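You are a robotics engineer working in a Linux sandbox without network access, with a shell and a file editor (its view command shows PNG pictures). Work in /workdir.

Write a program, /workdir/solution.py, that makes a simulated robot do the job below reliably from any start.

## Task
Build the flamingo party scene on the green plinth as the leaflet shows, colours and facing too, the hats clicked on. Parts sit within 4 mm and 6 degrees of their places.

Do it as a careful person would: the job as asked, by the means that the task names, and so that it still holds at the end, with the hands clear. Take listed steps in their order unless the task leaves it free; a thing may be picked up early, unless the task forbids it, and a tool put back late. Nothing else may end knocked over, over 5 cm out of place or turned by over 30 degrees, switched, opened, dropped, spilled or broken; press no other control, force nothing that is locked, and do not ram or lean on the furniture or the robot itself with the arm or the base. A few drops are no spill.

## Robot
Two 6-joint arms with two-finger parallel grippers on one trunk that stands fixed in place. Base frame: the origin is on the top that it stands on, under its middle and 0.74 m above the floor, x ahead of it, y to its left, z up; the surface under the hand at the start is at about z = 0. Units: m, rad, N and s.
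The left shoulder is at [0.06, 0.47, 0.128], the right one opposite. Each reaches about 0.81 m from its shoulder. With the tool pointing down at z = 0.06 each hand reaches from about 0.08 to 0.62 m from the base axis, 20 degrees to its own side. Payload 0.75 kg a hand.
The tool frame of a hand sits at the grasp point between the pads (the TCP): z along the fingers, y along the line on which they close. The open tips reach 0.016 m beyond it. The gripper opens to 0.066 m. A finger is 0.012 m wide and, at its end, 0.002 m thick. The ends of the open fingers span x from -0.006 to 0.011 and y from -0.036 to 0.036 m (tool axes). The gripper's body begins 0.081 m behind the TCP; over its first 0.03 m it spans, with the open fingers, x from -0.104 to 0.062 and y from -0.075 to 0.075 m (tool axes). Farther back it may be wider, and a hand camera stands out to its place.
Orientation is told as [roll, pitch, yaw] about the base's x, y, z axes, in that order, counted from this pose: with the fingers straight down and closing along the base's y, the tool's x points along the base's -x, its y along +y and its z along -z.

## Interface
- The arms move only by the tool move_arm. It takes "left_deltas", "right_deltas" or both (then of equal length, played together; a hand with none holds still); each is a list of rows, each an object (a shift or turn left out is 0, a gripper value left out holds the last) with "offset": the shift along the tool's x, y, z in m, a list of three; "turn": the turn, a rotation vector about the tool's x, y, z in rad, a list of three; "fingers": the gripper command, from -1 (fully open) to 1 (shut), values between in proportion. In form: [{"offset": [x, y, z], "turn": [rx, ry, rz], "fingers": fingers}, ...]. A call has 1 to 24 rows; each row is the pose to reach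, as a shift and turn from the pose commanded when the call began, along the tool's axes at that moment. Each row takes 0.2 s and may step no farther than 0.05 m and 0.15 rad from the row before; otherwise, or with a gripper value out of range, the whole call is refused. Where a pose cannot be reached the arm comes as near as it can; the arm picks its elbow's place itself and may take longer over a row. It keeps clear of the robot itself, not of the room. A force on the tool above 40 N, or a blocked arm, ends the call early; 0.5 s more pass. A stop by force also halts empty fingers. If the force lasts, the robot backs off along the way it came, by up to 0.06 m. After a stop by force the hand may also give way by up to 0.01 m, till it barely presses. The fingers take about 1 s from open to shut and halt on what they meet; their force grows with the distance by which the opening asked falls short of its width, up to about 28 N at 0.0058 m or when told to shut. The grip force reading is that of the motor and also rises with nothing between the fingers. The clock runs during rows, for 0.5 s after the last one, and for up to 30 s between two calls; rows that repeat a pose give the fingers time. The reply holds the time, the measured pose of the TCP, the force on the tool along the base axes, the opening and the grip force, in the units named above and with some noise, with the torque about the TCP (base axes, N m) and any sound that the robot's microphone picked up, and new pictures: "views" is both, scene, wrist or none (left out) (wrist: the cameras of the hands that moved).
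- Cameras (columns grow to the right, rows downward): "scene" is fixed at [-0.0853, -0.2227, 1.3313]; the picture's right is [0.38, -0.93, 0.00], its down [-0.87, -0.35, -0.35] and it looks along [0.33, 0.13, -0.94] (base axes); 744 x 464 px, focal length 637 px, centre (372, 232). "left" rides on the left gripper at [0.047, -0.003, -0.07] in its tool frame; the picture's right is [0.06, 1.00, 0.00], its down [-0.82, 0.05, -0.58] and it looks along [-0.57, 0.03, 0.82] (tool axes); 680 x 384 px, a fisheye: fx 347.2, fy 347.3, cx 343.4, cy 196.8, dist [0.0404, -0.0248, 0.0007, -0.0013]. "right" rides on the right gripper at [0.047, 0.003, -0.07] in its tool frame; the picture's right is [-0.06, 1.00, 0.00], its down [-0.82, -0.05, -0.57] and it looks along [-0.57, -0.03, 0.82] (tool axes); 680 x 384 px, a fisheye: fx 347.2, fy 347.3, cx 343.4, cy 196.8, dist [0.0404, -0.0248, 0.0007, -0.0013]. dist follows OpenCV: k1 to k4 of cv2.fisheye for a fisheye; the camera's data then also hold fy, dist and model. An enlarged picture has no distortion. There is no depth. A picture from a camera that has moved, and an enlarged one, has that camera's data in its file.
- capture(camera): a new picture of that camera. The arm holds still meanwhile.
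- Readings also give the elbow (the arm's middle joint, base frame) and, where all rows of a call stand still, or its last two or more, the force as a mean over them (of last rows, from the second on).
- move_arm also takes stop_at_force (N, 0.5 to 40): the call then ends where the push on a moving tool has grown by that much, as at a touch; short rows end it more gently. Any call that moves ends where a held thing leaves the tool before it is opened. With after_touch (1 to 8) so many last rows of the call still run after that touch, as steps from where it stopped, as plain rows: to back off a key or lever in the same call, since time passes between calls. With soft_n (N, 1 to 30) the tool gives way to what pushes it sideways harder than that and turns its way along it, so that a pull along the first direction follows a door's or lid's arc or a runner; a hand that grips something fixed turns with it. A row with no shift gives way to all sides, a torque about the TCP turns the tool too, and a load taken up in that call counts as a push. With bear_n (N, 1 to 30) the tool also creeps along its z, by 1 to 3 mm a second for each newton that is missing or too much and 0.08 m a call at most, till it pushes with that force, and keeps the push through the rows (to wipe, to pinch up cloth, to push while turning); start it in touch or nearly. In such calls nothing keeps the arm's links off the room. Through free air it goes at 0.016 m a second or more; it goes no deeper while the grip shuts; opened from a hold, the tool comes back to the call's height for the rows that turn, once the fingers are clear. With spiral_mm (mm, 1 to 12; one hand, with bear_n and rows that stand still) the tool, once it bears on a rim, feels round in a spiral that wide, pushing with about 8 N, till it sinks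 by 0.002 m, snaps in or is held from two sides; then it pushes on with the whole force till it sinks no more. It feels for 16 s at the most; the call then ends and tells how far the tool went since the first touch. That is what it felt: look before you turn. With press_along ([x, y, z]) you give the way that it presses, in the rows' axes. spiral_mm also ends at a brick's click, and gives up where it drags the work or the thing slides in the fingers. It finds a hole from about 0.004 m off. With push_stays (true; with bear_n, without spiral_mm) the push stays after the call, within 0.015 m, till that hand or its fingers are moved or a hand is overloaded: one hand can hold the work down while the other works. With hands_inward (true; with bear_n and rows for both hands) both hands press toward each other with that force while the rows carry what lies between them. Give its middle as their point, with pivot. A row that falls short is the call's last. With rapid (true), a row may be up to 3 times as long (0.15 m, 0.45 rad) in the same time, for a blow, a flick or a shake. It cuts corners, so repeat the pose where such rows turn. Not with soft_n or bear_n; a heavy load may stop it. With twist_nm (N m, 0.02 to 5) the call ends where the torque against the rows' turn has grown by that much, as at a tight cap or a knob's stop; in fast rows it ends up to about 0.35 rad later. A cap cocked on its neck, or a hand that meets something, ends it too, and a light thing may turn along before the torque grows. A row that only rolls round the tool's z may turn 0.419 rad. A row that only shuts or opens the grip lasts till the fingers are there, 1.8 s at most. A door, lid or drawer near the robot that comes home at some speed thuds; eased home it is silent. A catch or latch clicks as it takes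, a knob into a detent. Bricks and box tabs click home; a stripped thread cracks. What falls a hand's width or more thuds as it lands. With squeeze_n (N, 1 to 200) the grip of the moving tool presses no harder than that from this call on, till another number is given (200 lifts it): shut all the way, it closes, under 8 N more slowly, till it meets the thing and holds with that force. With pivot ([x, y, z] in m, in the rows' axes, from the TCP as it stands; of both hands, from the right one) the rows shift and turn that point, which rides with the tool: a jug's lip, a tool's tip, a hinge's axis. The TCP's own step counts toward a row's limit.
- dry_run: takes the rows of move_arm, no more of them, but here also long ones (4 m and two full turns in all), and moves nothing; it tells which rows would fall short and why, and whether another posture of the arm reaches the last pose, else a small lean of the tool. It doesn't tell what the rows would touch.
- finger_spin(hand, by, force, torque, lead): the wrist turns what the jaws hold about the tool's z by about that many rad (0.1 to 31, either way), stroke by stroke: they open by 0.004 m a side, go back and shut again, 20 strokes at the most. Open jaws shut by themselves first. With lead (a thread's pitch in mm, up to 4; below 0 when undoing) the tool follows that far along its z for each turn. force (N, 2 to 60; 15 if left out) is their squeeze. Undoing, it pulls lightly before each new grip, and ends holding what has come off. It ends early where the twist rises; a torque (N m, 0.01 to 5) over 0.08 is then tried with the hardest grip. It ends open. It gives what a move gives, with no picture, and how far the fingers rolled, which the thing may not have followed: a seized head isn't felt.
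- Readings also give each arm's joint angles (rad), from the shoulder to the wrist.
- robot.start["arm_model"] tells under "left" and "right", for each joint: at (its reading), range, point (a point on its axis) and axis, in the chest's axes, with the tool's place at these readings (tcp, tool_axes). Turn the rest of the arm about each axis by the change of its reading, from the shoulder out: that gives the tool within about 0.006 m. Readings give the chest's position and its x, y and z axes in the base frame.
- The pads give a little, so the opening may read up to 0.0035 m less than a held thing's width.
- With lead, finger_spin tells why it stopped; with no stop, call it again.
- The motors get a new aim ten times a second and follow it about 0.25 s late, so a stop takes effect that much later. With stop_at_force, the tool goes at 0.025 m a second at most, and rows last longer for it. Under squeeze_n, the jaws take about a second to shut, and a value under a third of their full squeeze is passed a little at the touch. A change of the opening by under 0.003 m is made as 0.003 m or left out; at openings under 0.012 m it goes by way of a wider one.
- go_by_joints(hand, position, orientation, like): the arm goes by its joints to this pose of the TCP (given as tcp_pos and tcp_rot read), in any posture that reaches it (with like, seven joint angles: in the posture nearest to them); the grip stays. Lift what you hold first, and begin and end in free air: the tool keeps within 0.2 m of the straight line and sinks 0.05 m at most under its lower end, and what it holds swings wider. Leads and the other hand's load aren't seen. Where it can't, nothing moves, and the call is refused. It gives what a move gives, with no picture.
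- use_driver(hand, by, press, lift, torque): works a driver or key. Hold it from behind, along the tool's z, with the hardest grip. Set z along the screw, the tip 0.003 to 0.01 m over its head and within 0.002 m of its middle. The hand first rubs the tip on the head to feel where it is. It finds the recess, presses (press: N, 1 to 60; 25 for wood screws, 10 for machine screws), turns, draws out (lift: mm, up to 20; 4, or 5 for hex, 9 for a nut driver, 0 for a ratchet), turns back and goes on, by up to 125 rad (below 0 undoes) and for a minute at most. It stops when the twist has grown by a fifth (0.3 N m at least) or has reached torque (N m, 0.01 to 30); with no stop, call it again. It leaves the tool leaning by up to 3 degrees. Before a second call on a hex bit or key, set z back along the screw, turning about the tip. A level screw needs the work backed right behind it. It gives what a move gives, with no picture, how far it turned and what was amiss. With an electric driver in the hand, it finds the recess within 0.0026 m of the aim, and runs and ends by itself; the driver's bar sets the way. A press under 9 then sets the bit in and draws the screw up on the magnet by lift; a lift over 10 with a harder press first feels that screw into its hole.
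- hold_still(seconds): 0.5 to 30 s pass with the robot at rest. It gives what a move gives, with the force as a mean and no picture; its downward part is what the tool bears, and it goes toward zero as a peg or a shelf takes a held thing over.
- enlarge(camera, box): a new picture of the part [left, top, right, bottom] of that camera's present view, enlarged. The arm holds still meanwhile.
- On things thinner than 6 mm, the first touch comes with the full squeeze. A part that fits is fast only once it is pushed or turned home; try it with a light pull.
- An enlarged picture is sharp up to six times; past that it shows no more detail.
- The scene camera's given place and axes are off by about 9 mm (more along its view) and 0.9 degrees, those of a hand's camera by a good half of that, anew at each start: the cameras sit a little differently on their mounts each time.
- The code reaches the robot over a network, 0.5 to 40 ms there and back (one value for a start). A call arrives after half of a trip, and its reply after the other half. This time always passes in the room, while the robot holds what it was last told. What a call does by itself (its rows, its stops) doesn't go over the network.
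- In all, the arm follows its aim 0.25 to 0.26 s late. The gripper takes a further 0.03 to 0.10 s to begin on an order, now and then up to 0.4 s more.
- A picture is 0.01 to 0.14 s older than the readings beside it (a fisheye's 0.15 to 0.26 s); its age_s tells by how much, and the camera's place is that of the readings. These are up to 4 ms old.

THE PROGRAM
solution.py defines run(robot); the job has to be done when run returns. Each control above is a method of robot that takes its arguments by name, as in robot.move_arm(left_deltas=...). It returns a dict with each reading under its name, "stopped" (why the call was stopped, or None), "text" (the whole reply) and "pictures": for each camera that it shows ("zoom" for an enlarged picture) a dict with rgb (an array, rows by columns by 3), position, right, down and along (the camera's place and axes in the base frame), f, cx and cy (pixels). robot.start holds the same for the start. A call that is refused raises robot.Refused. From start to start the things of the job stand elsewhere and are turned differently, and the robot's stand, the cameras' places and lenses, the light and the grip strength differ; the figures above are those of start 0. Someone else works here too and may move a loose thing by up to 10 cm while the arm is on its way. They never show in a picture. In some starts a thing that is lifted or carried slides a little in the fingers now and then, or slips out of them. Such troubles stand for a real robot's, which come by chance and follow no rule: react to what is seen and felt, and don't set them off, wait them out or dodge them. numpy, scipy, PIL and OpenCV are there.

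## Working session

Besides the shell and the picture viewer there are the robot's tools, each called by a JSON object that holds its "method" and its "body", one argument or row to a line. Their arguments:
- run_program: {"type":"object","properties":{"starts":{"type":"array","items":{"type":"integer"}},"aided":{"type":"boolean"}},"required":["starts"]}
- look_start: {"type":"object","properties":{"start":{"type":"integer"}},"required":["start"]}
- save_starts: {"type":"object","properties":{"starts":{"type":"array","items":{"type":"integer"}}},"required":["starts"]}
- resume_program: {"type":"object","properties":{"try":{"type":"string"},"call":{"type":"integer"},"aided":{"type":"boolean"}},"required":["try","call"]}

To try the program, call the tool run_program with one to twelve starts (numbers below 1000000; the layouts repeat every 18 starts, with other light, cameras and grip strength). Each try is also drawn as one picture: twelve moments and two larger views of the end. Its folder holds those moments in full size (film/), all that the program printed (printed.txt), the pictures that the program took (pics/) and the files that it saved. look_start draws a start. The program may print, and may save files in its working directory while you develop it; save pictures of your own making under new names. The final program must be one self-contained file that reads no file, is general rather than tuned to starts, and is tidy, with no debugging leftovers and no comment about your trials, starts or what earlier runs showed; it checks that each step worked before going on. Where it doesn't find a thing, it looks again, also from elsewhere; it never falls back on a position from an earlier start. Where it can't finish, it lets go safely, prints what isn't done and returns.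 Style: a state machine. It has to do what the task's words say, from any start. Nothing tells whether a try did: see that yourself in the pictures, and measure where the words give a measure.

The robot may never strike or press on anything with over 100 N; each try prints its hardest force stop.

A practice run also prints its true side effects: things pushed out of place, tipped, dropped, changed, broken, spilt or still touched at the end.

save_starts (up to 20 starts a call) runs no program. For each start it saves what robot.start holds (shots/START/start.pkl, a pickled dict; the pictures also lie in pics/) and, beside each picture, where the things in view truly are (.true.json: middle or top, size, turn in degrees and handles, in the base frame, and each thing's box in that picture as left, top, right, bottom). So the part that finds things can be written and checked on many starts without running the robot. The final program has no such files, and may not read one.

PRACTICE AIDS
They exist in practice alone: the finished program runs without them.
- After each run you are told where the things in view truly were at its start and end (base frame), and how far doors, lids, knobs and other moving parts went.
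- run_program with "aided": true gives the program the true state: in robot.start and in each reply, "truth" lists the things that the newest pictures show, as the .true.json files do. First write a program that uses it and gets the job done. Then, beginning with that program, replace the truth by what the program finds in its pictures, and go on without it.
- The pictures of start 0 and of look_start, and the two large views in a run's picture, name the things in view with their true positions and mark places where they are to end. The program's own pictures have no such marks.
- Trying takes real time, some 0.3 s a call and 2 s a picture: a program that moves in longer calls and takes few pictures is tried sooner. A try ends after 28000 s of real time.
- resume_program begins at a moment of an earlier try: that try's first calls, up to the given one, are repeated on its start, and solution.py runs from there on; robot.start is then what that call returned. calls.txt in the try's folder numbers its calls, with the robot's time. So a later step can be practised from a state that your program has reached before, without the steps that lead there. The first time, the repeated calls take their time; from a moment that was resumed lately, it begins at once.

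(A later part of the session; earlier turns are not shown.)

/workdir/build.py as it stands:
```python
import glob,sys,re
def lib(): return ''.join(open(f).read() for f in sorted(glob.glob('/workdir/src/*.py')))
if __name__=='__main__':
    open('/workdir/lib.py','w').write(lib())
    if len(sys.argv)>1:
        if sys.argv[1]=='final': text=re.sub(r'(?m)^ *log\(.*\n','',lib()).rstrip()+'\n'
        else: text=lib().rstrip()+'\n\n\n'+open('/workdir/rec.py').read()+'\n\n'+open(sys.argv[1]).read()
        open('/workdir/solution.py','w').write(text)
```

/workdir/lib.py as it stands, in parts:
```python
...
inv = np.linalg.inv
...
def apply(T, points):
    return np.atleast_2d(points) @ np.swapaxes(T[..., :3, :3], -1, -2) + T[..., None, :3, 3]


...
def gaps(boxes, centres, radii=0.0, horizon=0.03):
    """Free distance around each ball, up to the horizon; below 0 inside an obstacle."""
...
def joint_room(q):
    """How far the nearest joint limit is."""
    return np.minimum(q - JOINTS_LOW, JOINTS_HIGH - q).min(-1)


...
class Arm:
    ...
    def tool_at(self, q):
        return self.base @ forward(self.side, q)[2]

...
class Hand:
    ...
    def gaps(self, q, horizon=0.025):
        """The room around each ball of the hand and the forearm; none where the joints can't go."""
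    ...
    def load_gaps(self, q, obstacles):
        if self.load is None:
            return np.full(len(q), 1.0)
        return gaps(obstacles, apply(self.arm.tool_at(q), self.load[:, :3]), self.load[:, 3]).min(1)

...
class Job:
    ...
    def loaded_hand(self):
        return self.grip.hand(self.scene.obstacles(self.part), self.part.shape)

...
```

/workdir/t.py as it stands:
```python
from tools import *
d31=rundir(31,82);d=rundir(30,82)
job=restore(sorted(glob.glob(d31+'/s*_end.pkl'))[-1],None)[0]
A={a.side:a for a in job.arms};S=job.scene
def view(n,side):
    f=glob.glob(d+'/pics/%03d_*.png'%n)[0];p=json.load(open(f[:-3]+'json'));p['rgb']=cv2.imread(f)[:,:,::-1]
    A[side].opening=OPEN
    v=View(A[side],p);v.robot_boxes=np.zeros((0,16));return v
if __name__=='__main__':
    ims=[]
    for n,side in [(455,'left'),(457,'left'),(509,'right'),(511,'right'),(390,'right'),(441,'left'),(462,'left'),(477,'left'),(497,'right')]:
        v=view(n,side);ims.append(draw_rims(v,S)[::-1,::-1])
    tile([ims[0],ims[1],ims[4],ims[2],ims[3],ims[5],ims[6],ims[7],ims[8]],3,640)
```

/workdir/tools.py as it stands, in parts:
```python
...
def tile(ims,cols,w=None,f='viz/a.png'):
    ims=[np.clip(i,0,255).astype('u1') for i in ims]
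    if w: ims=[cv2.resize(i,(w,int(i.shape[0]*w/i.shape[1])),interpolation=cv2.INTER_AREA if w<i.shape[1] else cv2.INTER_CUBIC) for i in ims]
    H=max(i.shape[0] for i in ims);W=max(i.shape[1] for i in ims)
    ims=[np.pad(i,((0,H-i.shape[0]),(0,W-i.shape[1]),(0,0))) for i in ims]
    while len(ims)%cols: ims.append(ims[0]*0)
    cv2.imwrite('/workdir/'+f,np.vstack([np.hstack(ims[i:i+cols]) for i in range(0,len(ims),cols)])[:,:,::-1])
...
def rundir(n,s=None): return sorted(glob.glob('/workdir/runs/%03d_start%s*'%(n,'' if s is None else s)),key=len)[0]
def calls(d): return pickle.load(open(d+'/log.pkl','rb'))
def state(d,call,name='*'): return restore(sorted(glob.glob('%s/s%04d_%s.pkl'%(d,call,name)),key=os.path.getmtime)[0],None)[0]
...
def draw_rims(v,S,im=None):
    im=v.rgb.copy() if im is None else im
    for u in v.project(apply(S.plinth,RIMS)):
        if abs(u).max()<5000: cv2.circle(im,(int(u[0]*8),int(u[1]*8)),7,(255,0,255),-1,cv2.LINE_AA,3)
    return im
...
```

```bash
cd /workdir && cat src/i_planning.py
```

```text
# ---------------------------------------------------------------- planning

FREE = 14 * MM      # the room that a hand keeps in transit
LIFT = 20 * MM      # how far a part goes straight up from where it is taken
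FOREARM_RADII = np.array([80, 50, 50, 50, 50]) * MM
DETOURS = np.array([(0, 0, 40), (0, 0, 90), (0, 0, 160), (-60, 0, 50), (0, 60, 30), (0, -60, 30)]) * MM


@dataclass
class Hand:
    """An arm with its fingers so far open, carrying balls (in the tool frame) past obstacles."""
    arm: Arm
    obstacles: np.ndarray
    opening: float = OPEN
    load: np.ndarray = None

    def gaps(self, q, horizon=0.025):
        """The room around each ball of the hand and the forearm; none where the joints can't go."""
        q = np.atleast_2d(q)
        balls = hand_balls(round(self.opening, 3))
        room = np.full((len(q), len(balls) + 6), -1.0)
        able = joint_room(q - self.arm.offsets) > 0
        elbow, wrist, tool = forward(self.arm.side, q[able])
        centres = apply(self.arm.base @ tool, balls[:, :3])
        forearm = np.linspace(elbow, wrist, 6, axis=1)[:, :5]
        shoulder, radii = SHOULDERS[self.arm.side], balls[:, 3]
        own = np.c_[off_line(centres[:, -25:-4], wrist[:, None], elbow[:, None]) - radii[-25:-4] - 0.04,
                    off_line(centres[:, ::3], shoulder * [1, 1, 0], shoulder * [1, 1, 0.9]) - radii[::3] - 0.108,
                    off_line(centres[:, -25:], shoulder, elbow[:, None]) - radii[-25:] - 0.066]
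        others = gaps(self.arm.other.boxes(), centres, balls[:, 3] + 0.012, horizon)
        room[able] = np.c_[np.minimum(gaps(self.obstacles, centres, balls[:, 3], horizon), others),
                           gaps(np.r_[self.obstacles, self.arm.other.boxes()], forearm, FOREARM_RADII, horizon),
                           np.where(own.min(1, initial=1) > 0, horizon, -1)]
        return room

    def load_gaps(self, q, obstacles):
        if self.load is None:
            return np.full(len(q), 1.0)
        return gaps(obstacles, apply(self.arm.tool_at(q), self.load[:, :3]), self.load[:, 3]).min(1)

    def room(self, q):
        q = np.atleast_2d(q)
        return np.minimum(self.gaps(q).min(1), self.load_gaps(q, np.r_[self.obstacles, self.arm.other.boxes()]))

    def way_out(self, T, rise=0.0):
        """Joint angles from the tool pose straight up by the rise, then straight on into free air."""
        ways, distances = [], np.arange(0, 0.22, 0.008)
        homeward = unit((SHOULDERS[self.arm.side] - T[:3, 3]) * [1, 1, 0])
        for direction in (Z, -T[:3, 2], unit(Z - T[:3, 2]), unit(Z + homeward)):
            shifts = np.outer(np.minimum(distances, rise), Z) + np.outer(np.maximum(distances - rise, 0), direction)
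            q = self.arm.joints_for(shifted(T, shifts))
            room, load = self.gaps(q), self.load_gaps(q, self.obstacles)
            hand, fingers = room.min(1), room[:, :FINGER_BALLS].min(1)
            rising = distances <= rise
            excused = np.clip(2 * MM - load[rising][-1], 0, 0.012)      # a part may lie in an obstacle's padding
            tight = np.minimum(hand, np.where(rising, 1, load + excused))
            smooth = np.abs(np.diff(q, axis=0, prepend=q[:1])).max(1) < 0.2
            reached = np.logical_and.accumulate(smooth & (tight > np.clip(hand[0], -0.01, 2 * MM) - 1 * MM))
            free = reached & (np.minimum(fingers, load) > FREE + 3 * MM) & (distances > 0.03)
            cost = np.cumsum(np.exp(-tight.clip(0) / (4 * MM)) + 0.03) + 500 * (FREE + 3 * MM - hand).clip(0)
            ways += [(cost[end], q[:end + 1]) for end in np.flatnonzero(free)]
        return min(ways, key=lambda way: way[0])[1] if ways else None

    def passable(self, a, b):
        count = 3 + int(np.abs(b - a) @ [0.7, 0.7, 0.5, 0.25, 0.3, 0.12] / 0.014)
        room = self.room(np.linspace(a, b, count))
        from_end = np.minimum(np.arange(count), np.arange(count)[::-1])
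        return (room > np.minimum(FREE, min(room[0], room[-1]) - 2 * MM + 1.5 * MM * from_end))[1:-1].all()

    def route(self, start, goal):
        """Corners of a free path in joint space, found by lazy search among likely and random stops."""
        if self.passable(start, goal):
            return [goal]
        ends = np.array([start, goal])
        detours = self.arm.joints_for(shifted(self.arm.tool_at(ends), DETOURS[:, None]))
        stops = np.vstack([*detours, rest_joints(self.arm),
                           *(q + [0, -back, 0, 0, 0, 0] for q in (start, goal, ends.mean(0)) for back in (0.25, 0.6))])
        nodes, verdicts = ends, {(0, 1): False}
        for _ in range(7):
            nodes = np.r_[nodes, stops[self.room(stops) > FREE]]
            lengths = (np.abs(nodes[:, None] - nodes) * [3, 3, 2, 1, 1, 1]).max(-1) + 0.3
            for _ in range(40):
                for edge in (edge for edge, good in verdicts.items() if not good):
                    lengths[edge] = lengths[edge[::-1]] = np.inf
                before = dijkstra(lengths, indices=1, return_predecessors=True)[1]
                path = [0]
                while before[path[-1]] >= 0:
                    path.append(before[path[-1]])
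                if path[-1] != 1:
                    break
                for edge in map(tuple, np.sort(np.c_[path[:-1], path[1:]])):
                    if edge not in verdicts:
                        verdicts[edge] = self.passable(*nodes[list(edge)])
                    if not verdicts[edge]:
                        break
                else:
                    return list(nodes[path[1:]])
            stops = np.r_[nodes[RANDOM.integers(len(nodes), size=12)] + RANDOM.normal(0, 0.25, (12, 6)),
                          np.repeat(ends, 5, 0) + RANDOM.normal(0, 0.12, (10, 6))]
        return None

    def go(self, goal, *then, hold=1):
        route = self.route(self.arm.q, goal)
        if route is None:
            raise Setback(f"the {self.arm.side} arm found no free path")
        self.arm.follow(*route, *then, hold=hold)


def rest_joints(arm):
    return arm.joints_for(pose(SHOULDERS[arm.side] * [1, 0.9, 0] + [0.17, 0, 0.3], FINGERS_DOWN))


def viewpoints(arm, obstacles, sights, screens, elevations, distances, shunned):
    """The routes to two places from which the hand's camera sees the sights past the screens, from
    different sides and, if it can, away from the shunned places."""
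    azimuth, elevation, distance, roll = combinations(np.arange(0, 360, 15) * DEG, np.array(elevations) * DEG,
                                                      distances, (0, -0.7, 0.7))
    q = arm.sighting(sights.mean(0), azimuth, elevation, distance, roll)
    able = np.flatnonzero(joint_room(q - arm.offsets) > 0.05)
    hand = Hand(arm, obstacles)
    able = able[hand.room(q[able]) > FREE + 4 * MM]
    q, rays = q[able], heading(azimuth, -elevation)[able]
    eyes = (arm.tool_at(q) @ arm.mount)[:, None, :3, 3]
    shown = 1 - hidden(np.r_[screens, arm.other.boxes()], eyes, sights + 3 * MM * unit(eyes - sights)).mean(1)
    cost = (6 * (1 - shown) + 4 * distance[able] + 0.3 * np.abs(roll[able]) + np.where(shown < 0.3, 50, 0)
            + 1.5 * np.exp(-(norm(eyes - np.reshape(shunned, (-1, 3)), axis=-1) / 0.05) ** 2).sum(1)
            + 1.5 * np.abs(elevation[able] - elevations[0] * DEG) + 0.3 * np.exp(-joint_room(q) / 0.2))
    crossing = norm(np.cross(rays[:, None], rays), axis=-1)
    travel = 0.25 * np.abs(q[:, None] - q).max(-1)
    pairs = cost[:, None] + cost + travel + 0.12 * np.abs(q - arm.q).max(-1)[:, None] + 1.2 / (crossing + 0.05)
    for _ in range(6):
        if not len(q) or pairs.min() > 40:
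            break
        i, j = np.unravel_index(pairs.argmin(), pairs.shape)
        first = hand.route(arm.q, q[i])
        second = first and hand.route(q[i], q[j])
        if second:
            return first, second
        alike = np.abs(q - q[j if first else i]).max(1) < 0.25
        pairs[alike], pairs[:, alike] = np.inf, np.inf
    raise Setback(f"the {arm.side} hand found nowhere to look from")


@dataclass
class Grip:
    arm: Arm
    G: np.ndarray       # the tool's pose in the part's frame
    width: float
    opening: float
    cost: float = 0.0
    least_room: float = 0.0
    setbacks: float = 0.0

    def hand(self, obstacles, shape=None):
        """The hand with open fingers, or with the part between them."""
        if shape is None:
            return Hand(self.arm, obstacles, self.opening)
        return Hand(self.arm, obstacles, self.width, np.c_[apply(inv(self.G), shape.balls[:, :3]), shape.balls[:, 3]])

    def works_at(self, T, shape, obstacles, rise=LIFT):
        """Whether the hand can come and go at the part's pose T, both with the part and without it."""
        empty, loaded = self.hand(np.r_[obstacles, moved(T, shape.boxes)]), self.hand(obstacles, shape)
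        return (loaded.gaps(self.arm.joints_for(T @ self.G)).min() > self.least_room - 1.5 * MM
                and empty.way_out(T @ self.G) is not None and loaded.way_out(T @ self.G, rise) is not None)

    def easiest(self, poses, obstacles, least_room=0.0):
        """Those of the part's poses that the hand can reach, the easiest first."""
        effort = strain(self.hand(obstacles), poses @ self.G, least_room)
        return poses[effort.argsort()[:np.isfinite(effort).sum()]]


def strain(hand, T, least_room=0.0):
    """How awkward each tool pose is; infinite where the hand can't be."""
    q = hand.arm.joints_for(T.reshape(-1, 4, 4))
    room = hand.gaps(q, 0.016)
    spare = np.where(hand_balls(OPEN)[:, 2] > 0, 1.5 * MM, 4 * MM)
    cost = (0.4 * np.exp(-room[:, :len(spare)].clip(0) / spare).sum(1) + 2 * np.exp(-joint_room(q).clip(0) / 0.12)
            + 0.6 * (1 + T[..., 2, 2].ravel()) + 0.15 * np.abs(q[:, 5]) + 1.5 * np.exp((0.45 - q[:, 2]) / 0.3))
    tightest = room.min(1)
    return np.where(tightest > least_room, cost - tightest.clip(None, 0) / MM, np.inf).reshape(T.shape[:-2])


def seated_poses(goal, shape):
    turns = shape.turns or 24
    return goal @ turn(2, np.arange(turns) * 2 * np.pi / turns)


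def nearest_turn(goal, shape, T):
    poses = seated_poses(goal, shape)
    return poses[(poses[:, :3, 0] @ T[:3, 0]).argmax()]


def grips(arm, shape, T, obstacles, goal=None, skew=0, spare=7, least_room=0.0):
    """The ways to hold a part that lies at T; given a goal, only those that can seat it there.
    The fingers come with so many mm to spare, turned askew by so many degrees."""
    found, tilts = [], np.arange(-160, 161, 10) if goal is None else np.arange(-110, 111, 10)
    for spot, width, spin, penalty in shape.holds:
        if skew and (spin is not None or width < 10):
            continue
        spins = np.arange(0, 360, 15) if spin is None else np.array([spin, spin + 180])
        width, tips = width * MM, (13, 10, 8, 6, 4.5, 3) if width > 10 else (13, 7, 4, 2.5)
        spin, tilt, tip = np.meshgrid(spins * DEG, tilts * DEG, np.array(tips) * MM, indexing="ij")
        hold = pose(np.r_[0, spot] * MM) @ turn(2, spin)
        reach = pose(axes=FINGERS_DOWN) @ pose((tip - 16 * MM)[..., None] * Z - 2.5 * MM * X)
        G = hold @ turn(0, skew * DEG) @ turn(1, tilt) @ reach
        opening = width + (spare + abs(skew) / 15) * MM
        balls = hand_balls(round(opening if skew else width, 3))
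        fits = gaps(shape.boxes, apply(G[0], balls[:, :3]), balls[:, 3], 0.002).min(-1) > -1 * MM
        level = np.abs((T @ G)[..., 2, 1])
        usable = fits & (level < min(level.min() + 0.3, 0.6)) & ((T @ G)[..., 2, 2] < 0.1)
        hand = Hand(arm, obstacles, opening)
        cost = np.full(spin.shape, np.inf)
        cost[usable] = strain(hand, T @ G[usable], least_room)
        cost += 2 * level + 0.25 * (13 - tip / MM) + penalty
        if goal is not None:
            wanted = np.isfinite(cost).any(0)
            seating = seated_poses(goal, shape)[:, None, None] @ G[:1 + (shape.turns == 1), wanted]
            stretched = joint_room(arm.joints_for(shifted(seating, shape.height * Z))) < 0
            cost[:, wanted] += np.min(strain(hand, seating) + stretched, 0)
        elif shape.turns == 1:
            cost += 4 * (G[..., 2, 2] > -0.45)      # such a grip can't stand the part on its foot
        elif shape.turns == 0:
            cost += 4 * (np.abs(np.sin(tilt)) < 0.6)    # such a grip can't lay the part down
        found += [Grip(arm, G[i], width, opening, cost[i], least_room) for i in zip(*np.nonzero(np.isfinite(cost)))]
    return found


def workable_grips(scene, part, arms, obstacles, **options):
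    """The grips that the hand can reach and leave, the best first. After setbacks, others get their turn."""
    T = scene.grounded(part)
    found = [grip for arm in arms for grip in grips(arm, part.shape, T, obstacles, **options)]
    found.sort(key=lambda grip: grip.cost + RANDOM.normal(0, 0.25 * part.setbacks))
    return (grip for grip in found[:40] if grip.works_at(T, part.shape, obstacles))


def direct_grip(scene, part, arms, obstacles, **options):
    """The best grip that takes the part from where it is to its seat, or None."""
    seats = seated_poses(scene.goal(part), part.shape)
    return next((grip for grip in workable_grips(scene, part, arms, obstacles, goal=seats[0], **options)
                 for seat in grip.easiest(seats, obstacles)[:2]
                 if grip.works_at(seat, part.shape, obstacles, part.shape.depth + LIFT)), None)


def laid_down(shape, G):
    """The part's turn when it rests on the table, under the hand that holds it; on its foot if it can."""
    if shape.turns == 0:
        level = np.cross(G[:3, 1], Z)
        level *= np.copysign(1, level @ G[:3, 2])
        down = heading(np.arctan2(level[1], level[0]), (13 if shape.kind == "hat" else -7) * DEG)
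    elif shape.turns == 1 and G[2, 2] < -0.3 and abs(G[0, 2]) < 0.7:
        down = -Z
    else:
        down = np.sign(G[:3, 2]) * (np.arange(3) == np.abs(G[:3, 2]).argmax())
    return pose(axes=FINGERS_DOWN @ frame(down, G[:3, 0]).T)


def easiest_places(scene, part, grip):
    """For each way to turn the held part, the roomy place on the bare table that the hand reaches best."""
    T = laid_down(part.shape, grip.G) @ pose(-part.shape.heart)
    x, y = combinations(np.arange(0.12, 0.31, 0.04), np.arange(-0.32, 0.33, 0.04))
    low = apply(T, part.shape.corners)[:, 2].min()
    others = np.r_[scene.surroundings, scene.things(part)]
    for yaw in np.arange(0, 360, 30) * DEG:
        places = shifted(turn(2, yaw) @ T, np.c_[x, y, 0 * x - low])
        balls = apply(places, part.shape.balls[:, :3])
        places = places[gaps(np.r_[scene.floors[1:], others], balls, part.shape.balls[:, 3]).min(1) > 0.025]
        room = gaps(others, places[:, :3, 3], horizon=0.1)
        effort = strain(grip.hand(scene.obstacles(part)), places @ grip.G) - 30 * room
        if np.isfinite(effort).any():
            yield effort.min(), places[effort.argmin()]


def better_place(scene, part, grip, arms):
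    """Where to put the part down with this grip so that it is easy to take to its seat; or None."""
    obstacles, trials = scene.obstacles(part), []
    for effort, place in easiest_places(scene, part, grip):
        later = [g.cost for arm in arms for g in grips(arm, part.shape, place, obstacles, scene.goal(part))]
        trials.append((min(later, default=50) + 0.3 * effort, place))
    places = (place for _, place in sorted(trials, key=lambda trial: trial[0]))
    return next((place for place in places if grip.works_at(place, part.shape, obstacles)), None)




def best_grip(scene, part, arms):
    """A grip that leads to the seat, else one with a place to put the part down better. Where room is short,
    the fingers open less widely, and at last they use up the padding of the hand and the obstacles."""
    obstacles = scene.obstacles(part)
    for spare, least_room in ((7, 0), (4, 0), (4, -2 * MM), (3, -4 * MM)):
        if grip := direct_grip(scene, part, arms, obstacles, spare=spare, least_room=least_room):
            return grip, None
        for skew in (0, 25, -25, 45, -45, 60, -60):
            found = workable_grips(scene, part, arms, obstacles, skew=skew, spare=spare, least_room=least_room)
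            for grip in itertools.islice(found, 2):
                place = better_place(scene, part, grip, arms)
                if place is not None:
                    return grip, place
    raise Setback(f"there is no way to take hold of the {part}")
```

```bash
cd /workdir && cat > t1.py <<'EOF'
from t import *
ims=[]
for n,side in [(408,'left'),(411,'left'),(414,'left'),(429,'right'),(431,'right'),(434,'right')]:
    v=view(n,side);print(n,side,v.eye,v.T[:3,2],v.reading,joint_room(v.reading), joint_room(view(n,'left' if side=='right' else 'right').reading));ims.append(draw_rims(v,S)[::-1,::-1])
tile(ims,3,500)
EOF
export OMP_NUM_THREADS=1 OPENBLAS_NUM_THREADS=1; python3 t1.py
```

```text
408 left [0.34 0.2  0.23] [ 0.57 -0.58 -0.59] [-0.75  0.12  1.64 -0.09  0.99  0.12] 0.7379909419330358 -0.2540471630117863
411 left [ 0.39 -0.    0.15] [ 0.58  0.57 -0.58] [-0.94  0.89  0.65  0.27  1.58 -1.64] 0.20219156785908393 0.004620321460915011
414 left [0.4  0.08 0.17] [ 0.5  -0.16 -0.85] [-0.87  0.98  0.47  0.19  1.77 -0.  ] 0.023408963049153575 -0.2540471630117863
429 right [0.13 0.04 0.14] [ 0.21  0.79 -0.58] [ 1.41  0.63  1.14 -0.03  1.02  0.06] 0.5258512354645148 0.29707958714783445
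431 right [0.24 0.07 0.14] [-0.57  0.58 -0.58] [ 1.25  0.85  0.75  0.32  1.36 -1.2 ] 0.29598269408807915 0.08386035042019202
434 right [0.15 0.03 0.1 ] [ 0.04  0.84 -0.54] [ 1.37  0.63  1.29  0.11  0.83 -0.23] 0.5302968460986206 0.16909338665038032
```

View /workdir/viz/a.png

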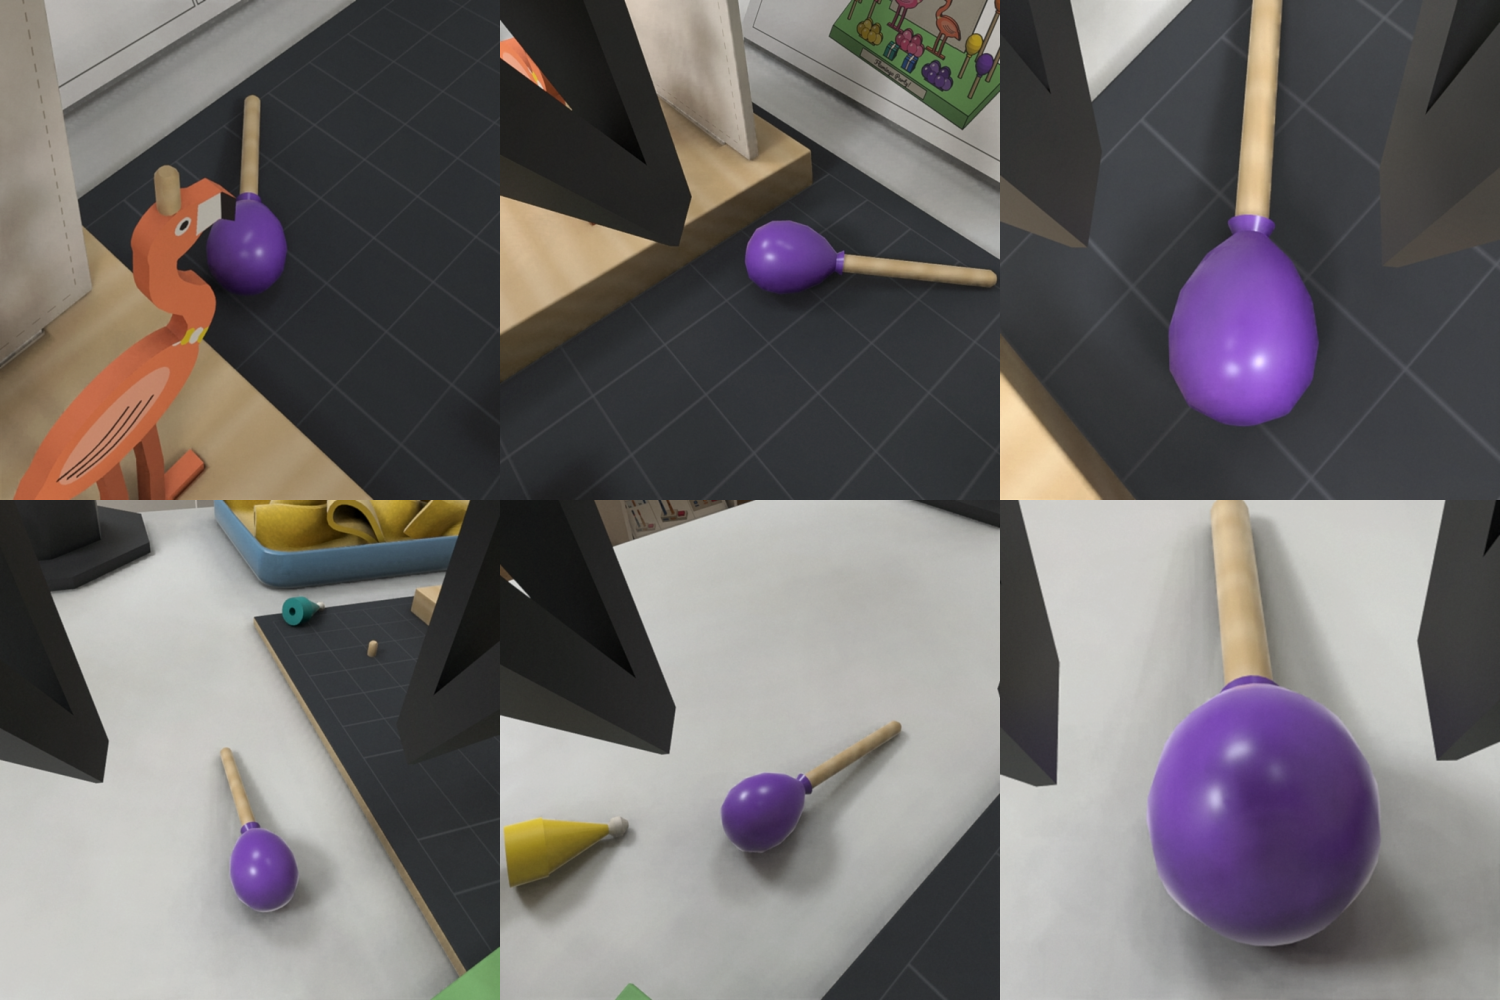

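```bash
cd /workdir && cat > exp/probe.py <<'EOF'
def run(robot):
    s = robot.start
    for side in ("left", "right"):
        print(side, s.get(side + "_tcp_pos"), s.get(side + "_tcp_rot"), s.get(side + "_joint angles"), s.get(side + "_ft_force"))
    r = robot.capture(camera="scene")
    print([(t["name"], t["centre"]) for t in r.get("truth", []) if t["name"] in ("short balloon", "balloon bunch")])
    robot.enlarge(camera="scene", box=[200, 80, 480, 360])
EOF
cp exp/probe.py solution.py
```

```text
(no output)
```

{"method": "resume_program", "body": {
  "try": "030_start82",
  "call": 372,
  "aided": true
}}

```text
start 82: the program ran to its end; ended at 695 s after 2 calls; force stops 0; side effects: fs purple short is still touched; picture: runs/032_start82/film.png
truly, at the start (base frame, m): flamingo figure middle [0.427, 0.23, 0.067], turned -90.0 degrees; flamingo figure middle [0.427, 0.15, 0.061], turned -90.0 degrees; balloon bunch middle [0.377, 0.23, 0.03], turned -90.0 degrees; balloon bunch middle [0.377, 0.15, 0.03], turned -90.0 degrees; balloon bunch middle [0.327, 0.19, 0.03], turned -90.0 degrees; backdrop middle [0.477, 0.19, 0.091], turned -90.0 degrees; tall balloon middle [0.426, -0.346, 0.065], turned -90.0 degrees; tall balloon middle [0.468, -0.224, 0.065], turned -90.0 degrees; short balloon middle [0.507, -0.32, 0.012], turned -159.0 degrees; short balloon middle [0.308, -0.369, 0.009], turned 25.0 degrees; tall balloon middle [0.466, -0.304, 0.065], turned -90.0 degrees; tall balloon middle [0.427, -0.264, 0.065], turned -90.0 degrees; short balloon middle [0.461, -0.157, 0.013], turned 80.0 degrees; short balloon middle [0.477, 0.069, 0.013], turned -137.0 degrees; toy present middle [0.253, -0.363, 0.02], turned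 104.0 degrees; toy present middle [0.24, -0.27, 0.02], turned -49.0 degrees
truly, at the end (base frame, m): flamingo figure middle [0.427, 0.23, 0.067], turned -90.0 degrees; flamingo figure middle [0.427, 0.15, 0.061], turned -90.0 degrees; balloon bunch middle [0.266, 0.018, 0.034], turned -90.0 degrees; balloon bunch middle [0.294, -0.044, 0.034], turned -91.0 degrees; balloon bunch middle [0.266, -0.106, 0.034], turned -90.0 degrees; backdrop middle [0.477, 0.19, 0.091], turned -90.0 degrees; tall balloon middle [0.425, -0.347, 0.065], turned -90.0 degrees; tall balloon middle [0.469, -0.223, 0.065], turned -90.0 degrees; short balloon middle [0.31, 0.038, 0.049], turned -17.0 degrees; short balloon middle [0.287, 0.065, 0.049], turned 162.0 degrees; tall balloon middle [0.465, -0.303, 0.065], turned -90.0 degrees; tall balloon middle [0.428, -0.263, 0.065], turned -90.0 degrees; short balloon middle [0.31, -0.126, 0.049], turned 165.0 degrees; short balloon middle [0.473, 0.072, 0.084], turned -137.0 degrees; toy present middle [0.265, -0.028, 0.026], turned 180.0 degrees; toy present middle [0.265, -0.061, 0.026], turned -1.0 degrees
left [0.4563, 0.0737, 0.0979] [0.197, 0.091, -0.838] [0.855, 0.972, 0.0, 0.449, -0.202, 1.812, -0.031] [-15.6, 18.1, -4.4]
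right [0.2317, -0.4213, 0.2996] [0.033, -0.009, 0.012] [0.243, -0.571, 0.0, 1.848, 0.031, 1.848, 0.239] [2.5, 0.2, 0.4]
[('balloon bunch', [0.266, 0.018, 0.034]), ('balloon bunch', [0.294, -0.044, 0.034]), ('balloon bunch', [0.266, -0.106, 0.034]), ('short balloon', [0.31, 0.038, 0.049]), ('short balloon', [0.287, 0.065, 0.049]), ('short balloon', [0.31, -0.126, 0.049]), ('short balloon', [0.473, 0.072, 0.084])]
```

{"method": "resume_program", "body": {
  "try": "030_start82",
  "call": 374,
  "aided": true
}}

```text
start 82: the program ran to its end; ended at 700 s after 2 calls; force stops 0; side effects: fs purple short is still touched; picture: runs/033_start82/film.png
truly, at the start (base frame, m): flamingo figure middle [0.427, 0.23, 0.067], turned -90.0 degrees; flamingo figure middle [0.427, 0.15, 0.061], turned -90.0 degrees; balloon bunch middle [0.377, 0.23, 0.03], turned -90.0 degrees; balloon bunch middle [0.377, 0.15, 0.03], turned -90.0 degrees; balloon bunch middle [0.327, 0.19, 0.03], turned -90.0 degrees; backdrop middle [0.477, 0.19, 0.091], turned -90.0 degrees; tall balloon middle [0.426, -0.346, 0.065], turned -90.0 degrees; tall balloon middle [0.468, -0.224, 0.065], turned -90.0 degrees; short balloon middle [0.507, -0.32, 0.012], turned -159.0 degrees; short balloon middle [0.308, -0.369, 0.009], turned 25.0 degrees; tall balloon middle [0.466, -0.304, 0.065], turned -90.0 degrees; tall balloon middle [0.427, -0.264, 0.065], turned -90.0 degrees; short balloon middle [0.461, -0.157, 0.013], turned 80.0 degrees; short balloon middle [0.477, 0.069, 0.013], turned -137.0 degrees; toy present middle [0.253, -0.363, 0.02], turned 104.0 degrees; toy present middle [0.24, -0.27, 0.02], turned -49.0 degrees
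truly, at the end (base frame, m): flamingo figure middle [0.427, 0.23, 0.067], turned -90.0 degrees; flamingo figure middle [0.427, 0.15, 0.061], turned -90.0 degrees; balloon bunch middle [0.218, 0.009, 0.034], turned -77.0 degrees; balloon bunch middle [0.26, -0.045, 0.034], turned -77.0 degrees; balloon bunch middle [0.247, -0.112, 0.034], turned -77.0 degrees; backdrop middle [0.477, 0.19, 0.091], turned -90.0 degrees; tall balloon middle [0.425, -0.347, 0.065], turned -90.0 degrees; tall balloon middle [0.469, -0.223, 0.065], turned -90.0 degrees; short balloon middle [0.257, 0.036, 0.049], turned -1.0 degrees; short balloon middle [0.226, 0.058, 0.049], turned -172.0 degrees; tall balloon middle [0.465, -0.303, 0.065], turned -90.0 degrees; tall balloon middle [0.428, -0.263, 0.065], turned -90.0 degrees; short balloon middle [0.293, -0.122, 0.049], turned 178.0 degrees; short balloon middle [0.187, 0.128, 0.054], turned -7.0 degrees; toy present middle [0.23, -0.036, 0.026], turned -167.0 degrees; toy present middle [0.237, -0.069, 0.026], turned 13.0 degrees
left [0.1751, 0.0985, 0.0729] [-0.002, 0.176, 1.468] [1.232, 0.126, 0.0, 1.963, 0.096, 0.894, 2.646] [4.4, -10.0, -1.1]
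right [0.2316, -0.4213, 0.2997] [0.033, -0.011, 0.012] [0.243, -0.572, 0.0, 1.85, 0.031, 1.848, 0.239] [2.2, 0.2, 0.2]
[('balloon bunch', [0.218, 0.009, 0.034]), ('balloon bunch', [0.26, -0.045, 0.034]), ('balloon bunch', [0.247, -0.112, 0.034]), ('short balloon', [0.257, 0.036, 0.049]), ('short balloon', [0.226, 0.058, 0.049]), ('short balloon', [0.293, -0.122, 0.049]), ('short balloon', [0.187, 0.128, 0.054])]
```

```bash
cd /workdir && cat src/b_kinematics.py; sed -n 60,162p src/a_geometry.py
```

```text
# -------------------------------------------------------------- kinematics
# Joints: waist, shoulder, elbow, forearm roll, wrist pitch, wrist roll.

SHOULDERS = {"left": np.array([0.06, 0.47, 0.128]), "right": np.array([0.06, -0.47, 0.128])}
UPPER_ARM, UPPER_BEND = np.hypot(0.3, 0.05955), np.arctan2(0.05955, 0.3)
FOREARM, HAND = 0.3, 0.1997
JOINTS_LOW = np.array([-2.9, -1.7, 0.45, -2.95, 0.25, -2.95])
JOINTS_HIGH = np.array([2.9, 1.16, 3.0, 2.95, 2.13, 2.95])
STIFFNESS = np.array([180, 220, 370, 59, 90, 10])      # N m per rad that a joint is off its aim
SHOULDER = np.eye(6)[1]
FINGERS_DOWN = np.diag([-1.0, 1.0, -1.0])
OPEN = 0.066


def forward(side, q):
    """Elbow point, wrist point and tool pose for the joint angles."""
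    q = np.moveaxis(np.asarray(q), -1, 0)
    waist = pose(SHOULDERS[side]) @ turn(2, q[0])
    elbow = waist @ turn(1, q[1] + UPPER_BEND) @ pose(UPPER_ARM * Z)
    wrist = elbow @ turn(1, q[2] - UPPER_BEND) @ pose(FOREARM * Z)
    tool = wrist @ turn(2, q[3]) @ turn(1, q[4]) @ turn(2, q[5]) @ pose(HAND * Z)
    return elbow[..., :3, 3], wrist[..., :3, 3], tool


def inverse(side, T):
    """Joint angles for the tool pose; out of reach, the elbow comes out beyond its limits."""
    w = T[..., :3, 3] - HAND * T[..., :3, 2] - SHOULDERS[side]
    waist = np.arctan2(w[..., 1], w[..., 0])
    cosine = (np.sum(w * w, -1) - UPPER_ARM ** 2 - FOREARM ** 2) / (2 * UPPER_ARM * FOREARM)
    bend = np.arccos(np.clip(cosine, -1, 1))
    lean = (np.arctan2(np.hypot(w[..., 0], w[..., 1]), w[..., 2])
            - np.arctan2(FOREARM * np.sin(bend), UPPER_ARM + FOREARM * np.cos(bend)))
    M = turn(1, -lean - bend) @ turn(2, -waist) @ T
    return np.stack([waist, lean - UPPER_BEND, bend + UPPER_BEND,
                     np.arctan2(M[..., 1, 2], M[..., 0, 2]), np.arccos(np.clip(M[..., 2, 2], -1, 1)),
                     np.arctan2(M[..., 2, 1], -M[..., 2, 0])], -1)


def joint_room(q):
    """How far the nearest joint limit is."""
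    return np.minimum(q - JOINTS_LOW, JOINTS_HIGH - q).min(-1)


def friction_lag(side, q, way):
    """How far a joint's aim lies beyond it after a move forward (way 1) or back (-1); 0 gives the middle."""
    _, wrist, tool = forward(side, q)
    reach = norm((0.6 * wrist + 0.4 * tool[..., :3, 3] - SHOULDERS[side])[..., :2], axis=-1)
    forth = (np.array([3.0, 6.0, 1.2, 4.5, 3.0, 4.5]) - np.multiply.outer(reach, 21 * SHOULDER)) / 1000
    back = -(np.array([3.0, 1.3, 13.5, 3.2, 4.2, 4.2]) + np.multiply.outer(reach, 86 * SHOULDER)) / 1000
    return (forth + back) / 2 + way * (forth - back) / 2


def rates(function, q):
    """How the function's values change with each joint."""
    values = function(q + 1e-6 * np.eye(7, 6, -1))
    return (values[1:] - values[0]).T / 1e-6


def read_joints(reply, side):
    """The joint angles, sharpened by the TCP's position, which is read more finely."""
    q = np.delete(reply[side + "_joint angles"], 2) * ([-1, 1, 1, -1, 1, -1] if side == "left" else 1)
    miss = reply[side + "_tcp_pos"] - forward(side, q)[2][:3, 3]
    return q + np.linalg.pinv(rates(lambda angles: forward(side, angles)[2][:, :3, 3], q), 0.02) @ miss


# One finger, slice by slice: distance behind the TCP, its two edges along x, thickness (mm).
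FINGER = np.array([[-16, -2.5, 8.5, 2], [0, -12, 12, 8], [22, -26, 17, 16], [33, -34, 25, 20],
                   [46, -34, 25, 25], [78, -34, 24, 25]]) * MM
# The rest of the hand as boxes in the tool frame: centre, half sizes, rounding (mm).
HAND_BODY = np.array([[-7, 0, -92, 29, 76, 14, 0], [47, 0, -81, 8, 8, 8, 8],
                      [-84, 0, -117, 24, 20, 16, 8], [-35, 0, -125, 30, 20, 15, 0],
                      [0, 0, -170, 0, 0, 40, 42]]) * MM
FINGER_BALLS = 66       # so many of the hand's balls, the first ones, are the fingers


def finger_slice(behind):
    return [np.interp(behind, FINGER[:, 0], FINGER[:, k]) for k in (1, 2, 3)]


@functools.cache
def hand_balls(opening):
    """Balls (x, y, z, radius) in the tool frame that stand for the hand, with more to spare farther back."""
    balls = []
    for behind in np.array([-15, -12, -8, -3, 3, 10, 18, 27, 38, 52, 68]) * MM:
        low, high, thickness = finger_slice(behind)
        r = thickness / 2 + 0.025 * (behind + 0.015)
        for x, sign in itertools.product(np.linspace(low + thickness / 2, high - thickness / 2, 3), (-1, 1)):
            balls.append((x, sign * (opening / 2 + r), -behind, r))
    body = [(x, y, -91, 21) for x in (-22, 10) for y in np.linspace(-62, 62, 7)]
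    body += [(47, 0, -81, 23)] + [(x, y, z, 23) for x, z in ((-98, -110), (-72, -126), (-76, -112)) for y in (-14, 14)]
    body += [(-45, 0, -120, 32), (0, 0, -135, 46), (0, 0, -170, 48), (0, 0, -205, 48)]
    return np.r_[balls, np.array(body) * MM]


def finger_boxes(opening):
    """The fingers as obstacles, in the tool frame."""
    boxes, ends = [], np.array([-16, -8, 0, 10, 22, 46, 78]) * MM
    for (a, b), sign in itertools.product(zip(ends, ends[1:]), (-1, 1)):
        low, high, thickness = finger_slice(0.3 * a + 0.7 * b)
        centre = ((low + high) / 2, sign * (opening + thickness) / 2, -(a + b) / 2)
        boxes.append(box(pose(centre), ((high - low) / 2, thickness / 2, (b - a) / 2)))
    return np.vstack(boxes)


def hand_boxes(opening):
    return np.vstack([finger_boxes(opening)] + [box(pose(row[:3]), row[3:6], row[6]) for row in HAND_BODY])




def from_twist(twist):
    """The pose given by a shift and a rotation vector."""
    return pose(twist[..., :3], Rotation.from_rotvec(twist[..., 3:]).as_matrix())


def to_twist(T):
    return np.concatenate([T[..., :3, 3], Rotation.from_matrix(T[..., :3, :3]).as_rotvec()], -1)


def apply(T, points):
    return np.atleast_2d(points) @ np.swapaxes(T[..., :3, :3], -1, -2) + T[..., None, :3, 3]


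def shifted(T, shift):
    return pose(shift) @ T


def unit(v):
    return v / (norm(v, axis=-1, keepdims=True) + 1e-12)


def frame(z, x_hint=X):
    """Axes with the given z, and with x as near to the hint as can be."""
    z = unit(np.asarray(z, float))
    y = unit(np.cross(z, np.asarray(x_hint) + [1e-7, 2e-7, 3e-7]))
    return np.stack([np.cross(y, z), y, z], -1)


def heading(azimuth, elevation=0.0):
    azimuth, elevation = np.broadcast_arrays(azimuth, elevation)
    return np.stack([np.cos(elevation) * np.cos(azimuth),
                     np.cos(elevation) * np.sin(azimuth), np.sin(elevation)], -1)


def off_line(points, a, b):
    """How far the points are from the straight stretch between a and b."""
    along = np.sum((points - a) * (b - a), -1, keepdims=True) / np.sum((b - a) ** 2, -1, keepdims=True)
    return norm(points - a - along.clip(0, 1) * (b - a), axis=-1)


def combinations(*choices):
    """Every combination of the choices, as one flat array for each of them."""
    return [a.ravel() for a in np.meshgrid(*choices, indexing="ij")]


# An obstacle is a rounded box, kept as one row: centre, axes, half sizes, radius.

def box(T, half, radius=0.0):
    return np.r_[T[:3, 3], T[:3, :3].ravel(), half, radius][None]


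def capsule(a, b, radius):
    a, b = np.asarray(a, float), np.asarray(b, float)
    return box(pose((a + b) / 2, frame(b - a + 1e-6 * Z)), (0, 0, norm(b - a) / 2), radius)


def moved(T, boxes):
    axes = T[:3, :3] @ boxes[:, 3:12].reshape(-1, 3, 3)
    return np.c_[apply(T, boxes[:, :3]), axes.reshape(-1, 9), boxes[:, 12:]]


def near(boxes, points, margin):
    """The obstacles that may come within the margin of the points."""
    extent = (np.abs(boxes[:, 3:12].reshape(-1, 3, 3)) @ boxes[:, 12:15, None])[..., 0] + boxes[:, 15:] + margin
    return boxes[((boxes[:, :3] + extent > points.min(0)) & (boxes[:, :3] - extent < points.max(0))).all(1)]


def gaps(boxes, centres, radii=0.0, horizon=0.03):
    """Free distance around each ball, up to the horizon; below 0 inside an obstacle."""
    flat = centres.reshape(-1, 3).astype("f4")
    radii = np.broadcast_to(radii, centres.shape[:-1]).ravel().astype("f4")
    free = np.full(len(flat), horizon, "f4")
    reach = radii + horizon
    for row in near(boxes, flat, reach.max()).astype("f4") if len(flat) else ():
        local = np.abs(row[3:12].reshape(3, 3).T @ (flat - row[:3]).T) - row[12:15, None]
        depth = local.max(0)
        close = np.flatnonzero(depth < reach + row[15])
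        if len(close):
            distance = norm(np.maximum(local[:, close], 0), axis=0) + np.minimum(depth[close], 0)
            free[close] = np.minimum(free[close], distance - row[15] - radii[close])
    return free.reshape(centres.shape[:-1])


def hidden(boxes, eyes, points):
    """Whether an obstacle stands between each eye and its point."""
    eyes, points = np.broadcast_arrays(eyes, points)
    start, end = eyes.reshape(-1, 3), points.reshape(-1, 3)
    blocked = np.zeros(len(start), bool)
    if len(start):
        boxes = near(boxes, np.r_[start, end], 0.0)
        axes, outer = boxes[:, 3:12].reshape(-1, 3, 3), (boxes[:, 12:15] + boxes[:, 15:])[:, None]
        a, d = (start - boxes[:, None, :3]) @ axes, (end - start) @ axes + 1e-12
        middle, spread = -a / d, outer / np.abs(d)
        enter, leave = (middle - spread).max(2).clip(0), (middle + spread).min(2).clip(None, 1)
        b, r = np.nonzero(enter < leave)
        t = np.linspace(enter[b, r], leave[b, r], 7)[1:-1, :, None]
        outside = norm(np.maximum(np.abs(a[b, r] + t * d[b, r]) - boxes[b, 12:15], 0), axis=-1)
        blocked[r[outside.min(0) <= boxes[b, 15]]] = True
    return blocked.reshape(points.shape[:-1])
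```

```bash
cd /workdir && cat > t1.py <<'EOF'
from tools import *
d31=rundir(31,82)
job=state(d31,381,'put_down');S=job.scene;g=job.grip;arm=g.arm;part=job.part
conv=lambda j:np.delete(j,2)*[-1,1,1,-1,1,-1]+arm.offsets
a=conv([0.855, 0.972, 0.0, 0.449, -0.202, 1.812, -0.031]);b=conv([1.232, 0.126, 0.0, 1.963, 0.096, 0.894, 2.646])
print('031 q',arm.q,'030 q',a)
print('031 part',1000*apply(part.T,part.shape.height/2*Z),part.T[:3,2])
hand=job.loaded_hand()
print('030 part, with the 031 grip',1000*apply(arm.tool_at(a)@inv(g.G),part.shape.height/2*Z),1000*apply(arm.tool_at(b)@inv(g.G),part.shape.height/2*Z))
qs=np.linspace(a,b,19);G=hand.gaps(qs,0.05)
for q,r,l in zip(qs,G,hand.load_gaps(qs,hand.obstacles)): print(1000*arm.tool_at(q)[:3,3],'hand %.1f ball %d load %.1f'%(1000*r.min(),r.argmin(),1000*l))
L=calls(d31)
for i in range(380,386):
    n,k,o,t=L[i];print(i+1,n,t,len(k.get('left_deltas',[])),o.get('t'),o.get('left_tcp_pos'),o.get('left_joint angles'))
EOF
export OMP_NUM_THREADS=1 OPENBLAS_NUM_THREADS=1; python3 t1.py
```

```text
031 q [-0.87  0.92  0.54  0.26  1.82  0.  ] 030 q [-0.87  0.97  0.46  0.26  1.86  0.02]
031 part [[469.56  68.97  96.76]] [-0.69  0.72  0.12]
030 part, with the 031 grip [[469.61  67.21  87.56]] [[179.05 132.98  56.92]]
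[452.6   82.24  98.97] hand -1000.0 ball 0 load 30.0
[441.57  73.78  99.85] hand 20.2 ball 79 load 30.0
[429.53  66.33 100.44] hand 25.9 ball 79 load 30.0
[416.58  59.94 100.74] hand 34.7 ball 72 load 30.0
[402.78  54.66 100.74] hand 39.9 ball 72 load 30.0
[388.24  50.55 100.43] hand 50.0 ball 96 load 30.0
[373.04  47.63  99.83] hand 50.0 ball 96 load 30.0
[357.27  45.94  98.91] hand 39.5 ball 22 load 30.0
[341.05  45.51  97.69] hand 25.7 ball 16 load 21.5
[324.47  46.34  96.16] hand 11.3 ball 10 load 5.9
[307.62  48.45  94.32] hand -3.4 ball 4 load -6.9
[290.61  51.84  92.15] hand -8.3 ball 0 load -4.2
[273.55  56.51  89.66] hand -5.9 ball 7 load -9.8
[256.53  62.44  86.83] hand 0.4 ball 18 load -4.7
[239.65  69.62  83.68] hand 6.3 ball 24 load 13.2
[223.01  78.01  80.18] hand 20.8 ball 30 load 30.0
[206.7   87.6   76.33] hand 38.7 ball 38 load 30.0
[190.81  98.34  72.14] hand 49.0 ball 0 load 30.0
[175.44 110.2   67.59] hand 47.7 ball 0 load 30.0
381 move_arm grasp 11 706.7 [0.4559, 0.0753, 0.1066] [0.853, 0.918, 0.0, 0.524, -0.199, 1.77, -0.016]
382 move_arm put_down 18 710.9 [0.1732, 0.0974, 0.1127] [1.236, 0.068, 0.0, 1.894, 0.091, 1.021, 2.656]
383 move_arm put_down 12 713.8 [0.1598, 0.1093, 0.0361] [1.255, 0.145, 0.0, 2.087, 0.129, 0.738, 2.773]
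384 move_arm put_down 5 715.4 [0.1616, 0.1096, 0.026] [1.255, 0.164, 0.0, 2.103, 0.12, 0.696, 2.787]
385 move_arm put_down 2 716.4 [0.1616, 0.1099, 0.0261] [1.255, 0.164, 0.0, 2.101, 0.119, 0.698, 2.787]
386 move_arm put_down 2 717.5 [0.1619, 0.1093, 0.0263] [1.255, 0.164, 0.0, 2.103, 0.119, 0.695, 2.787]
```

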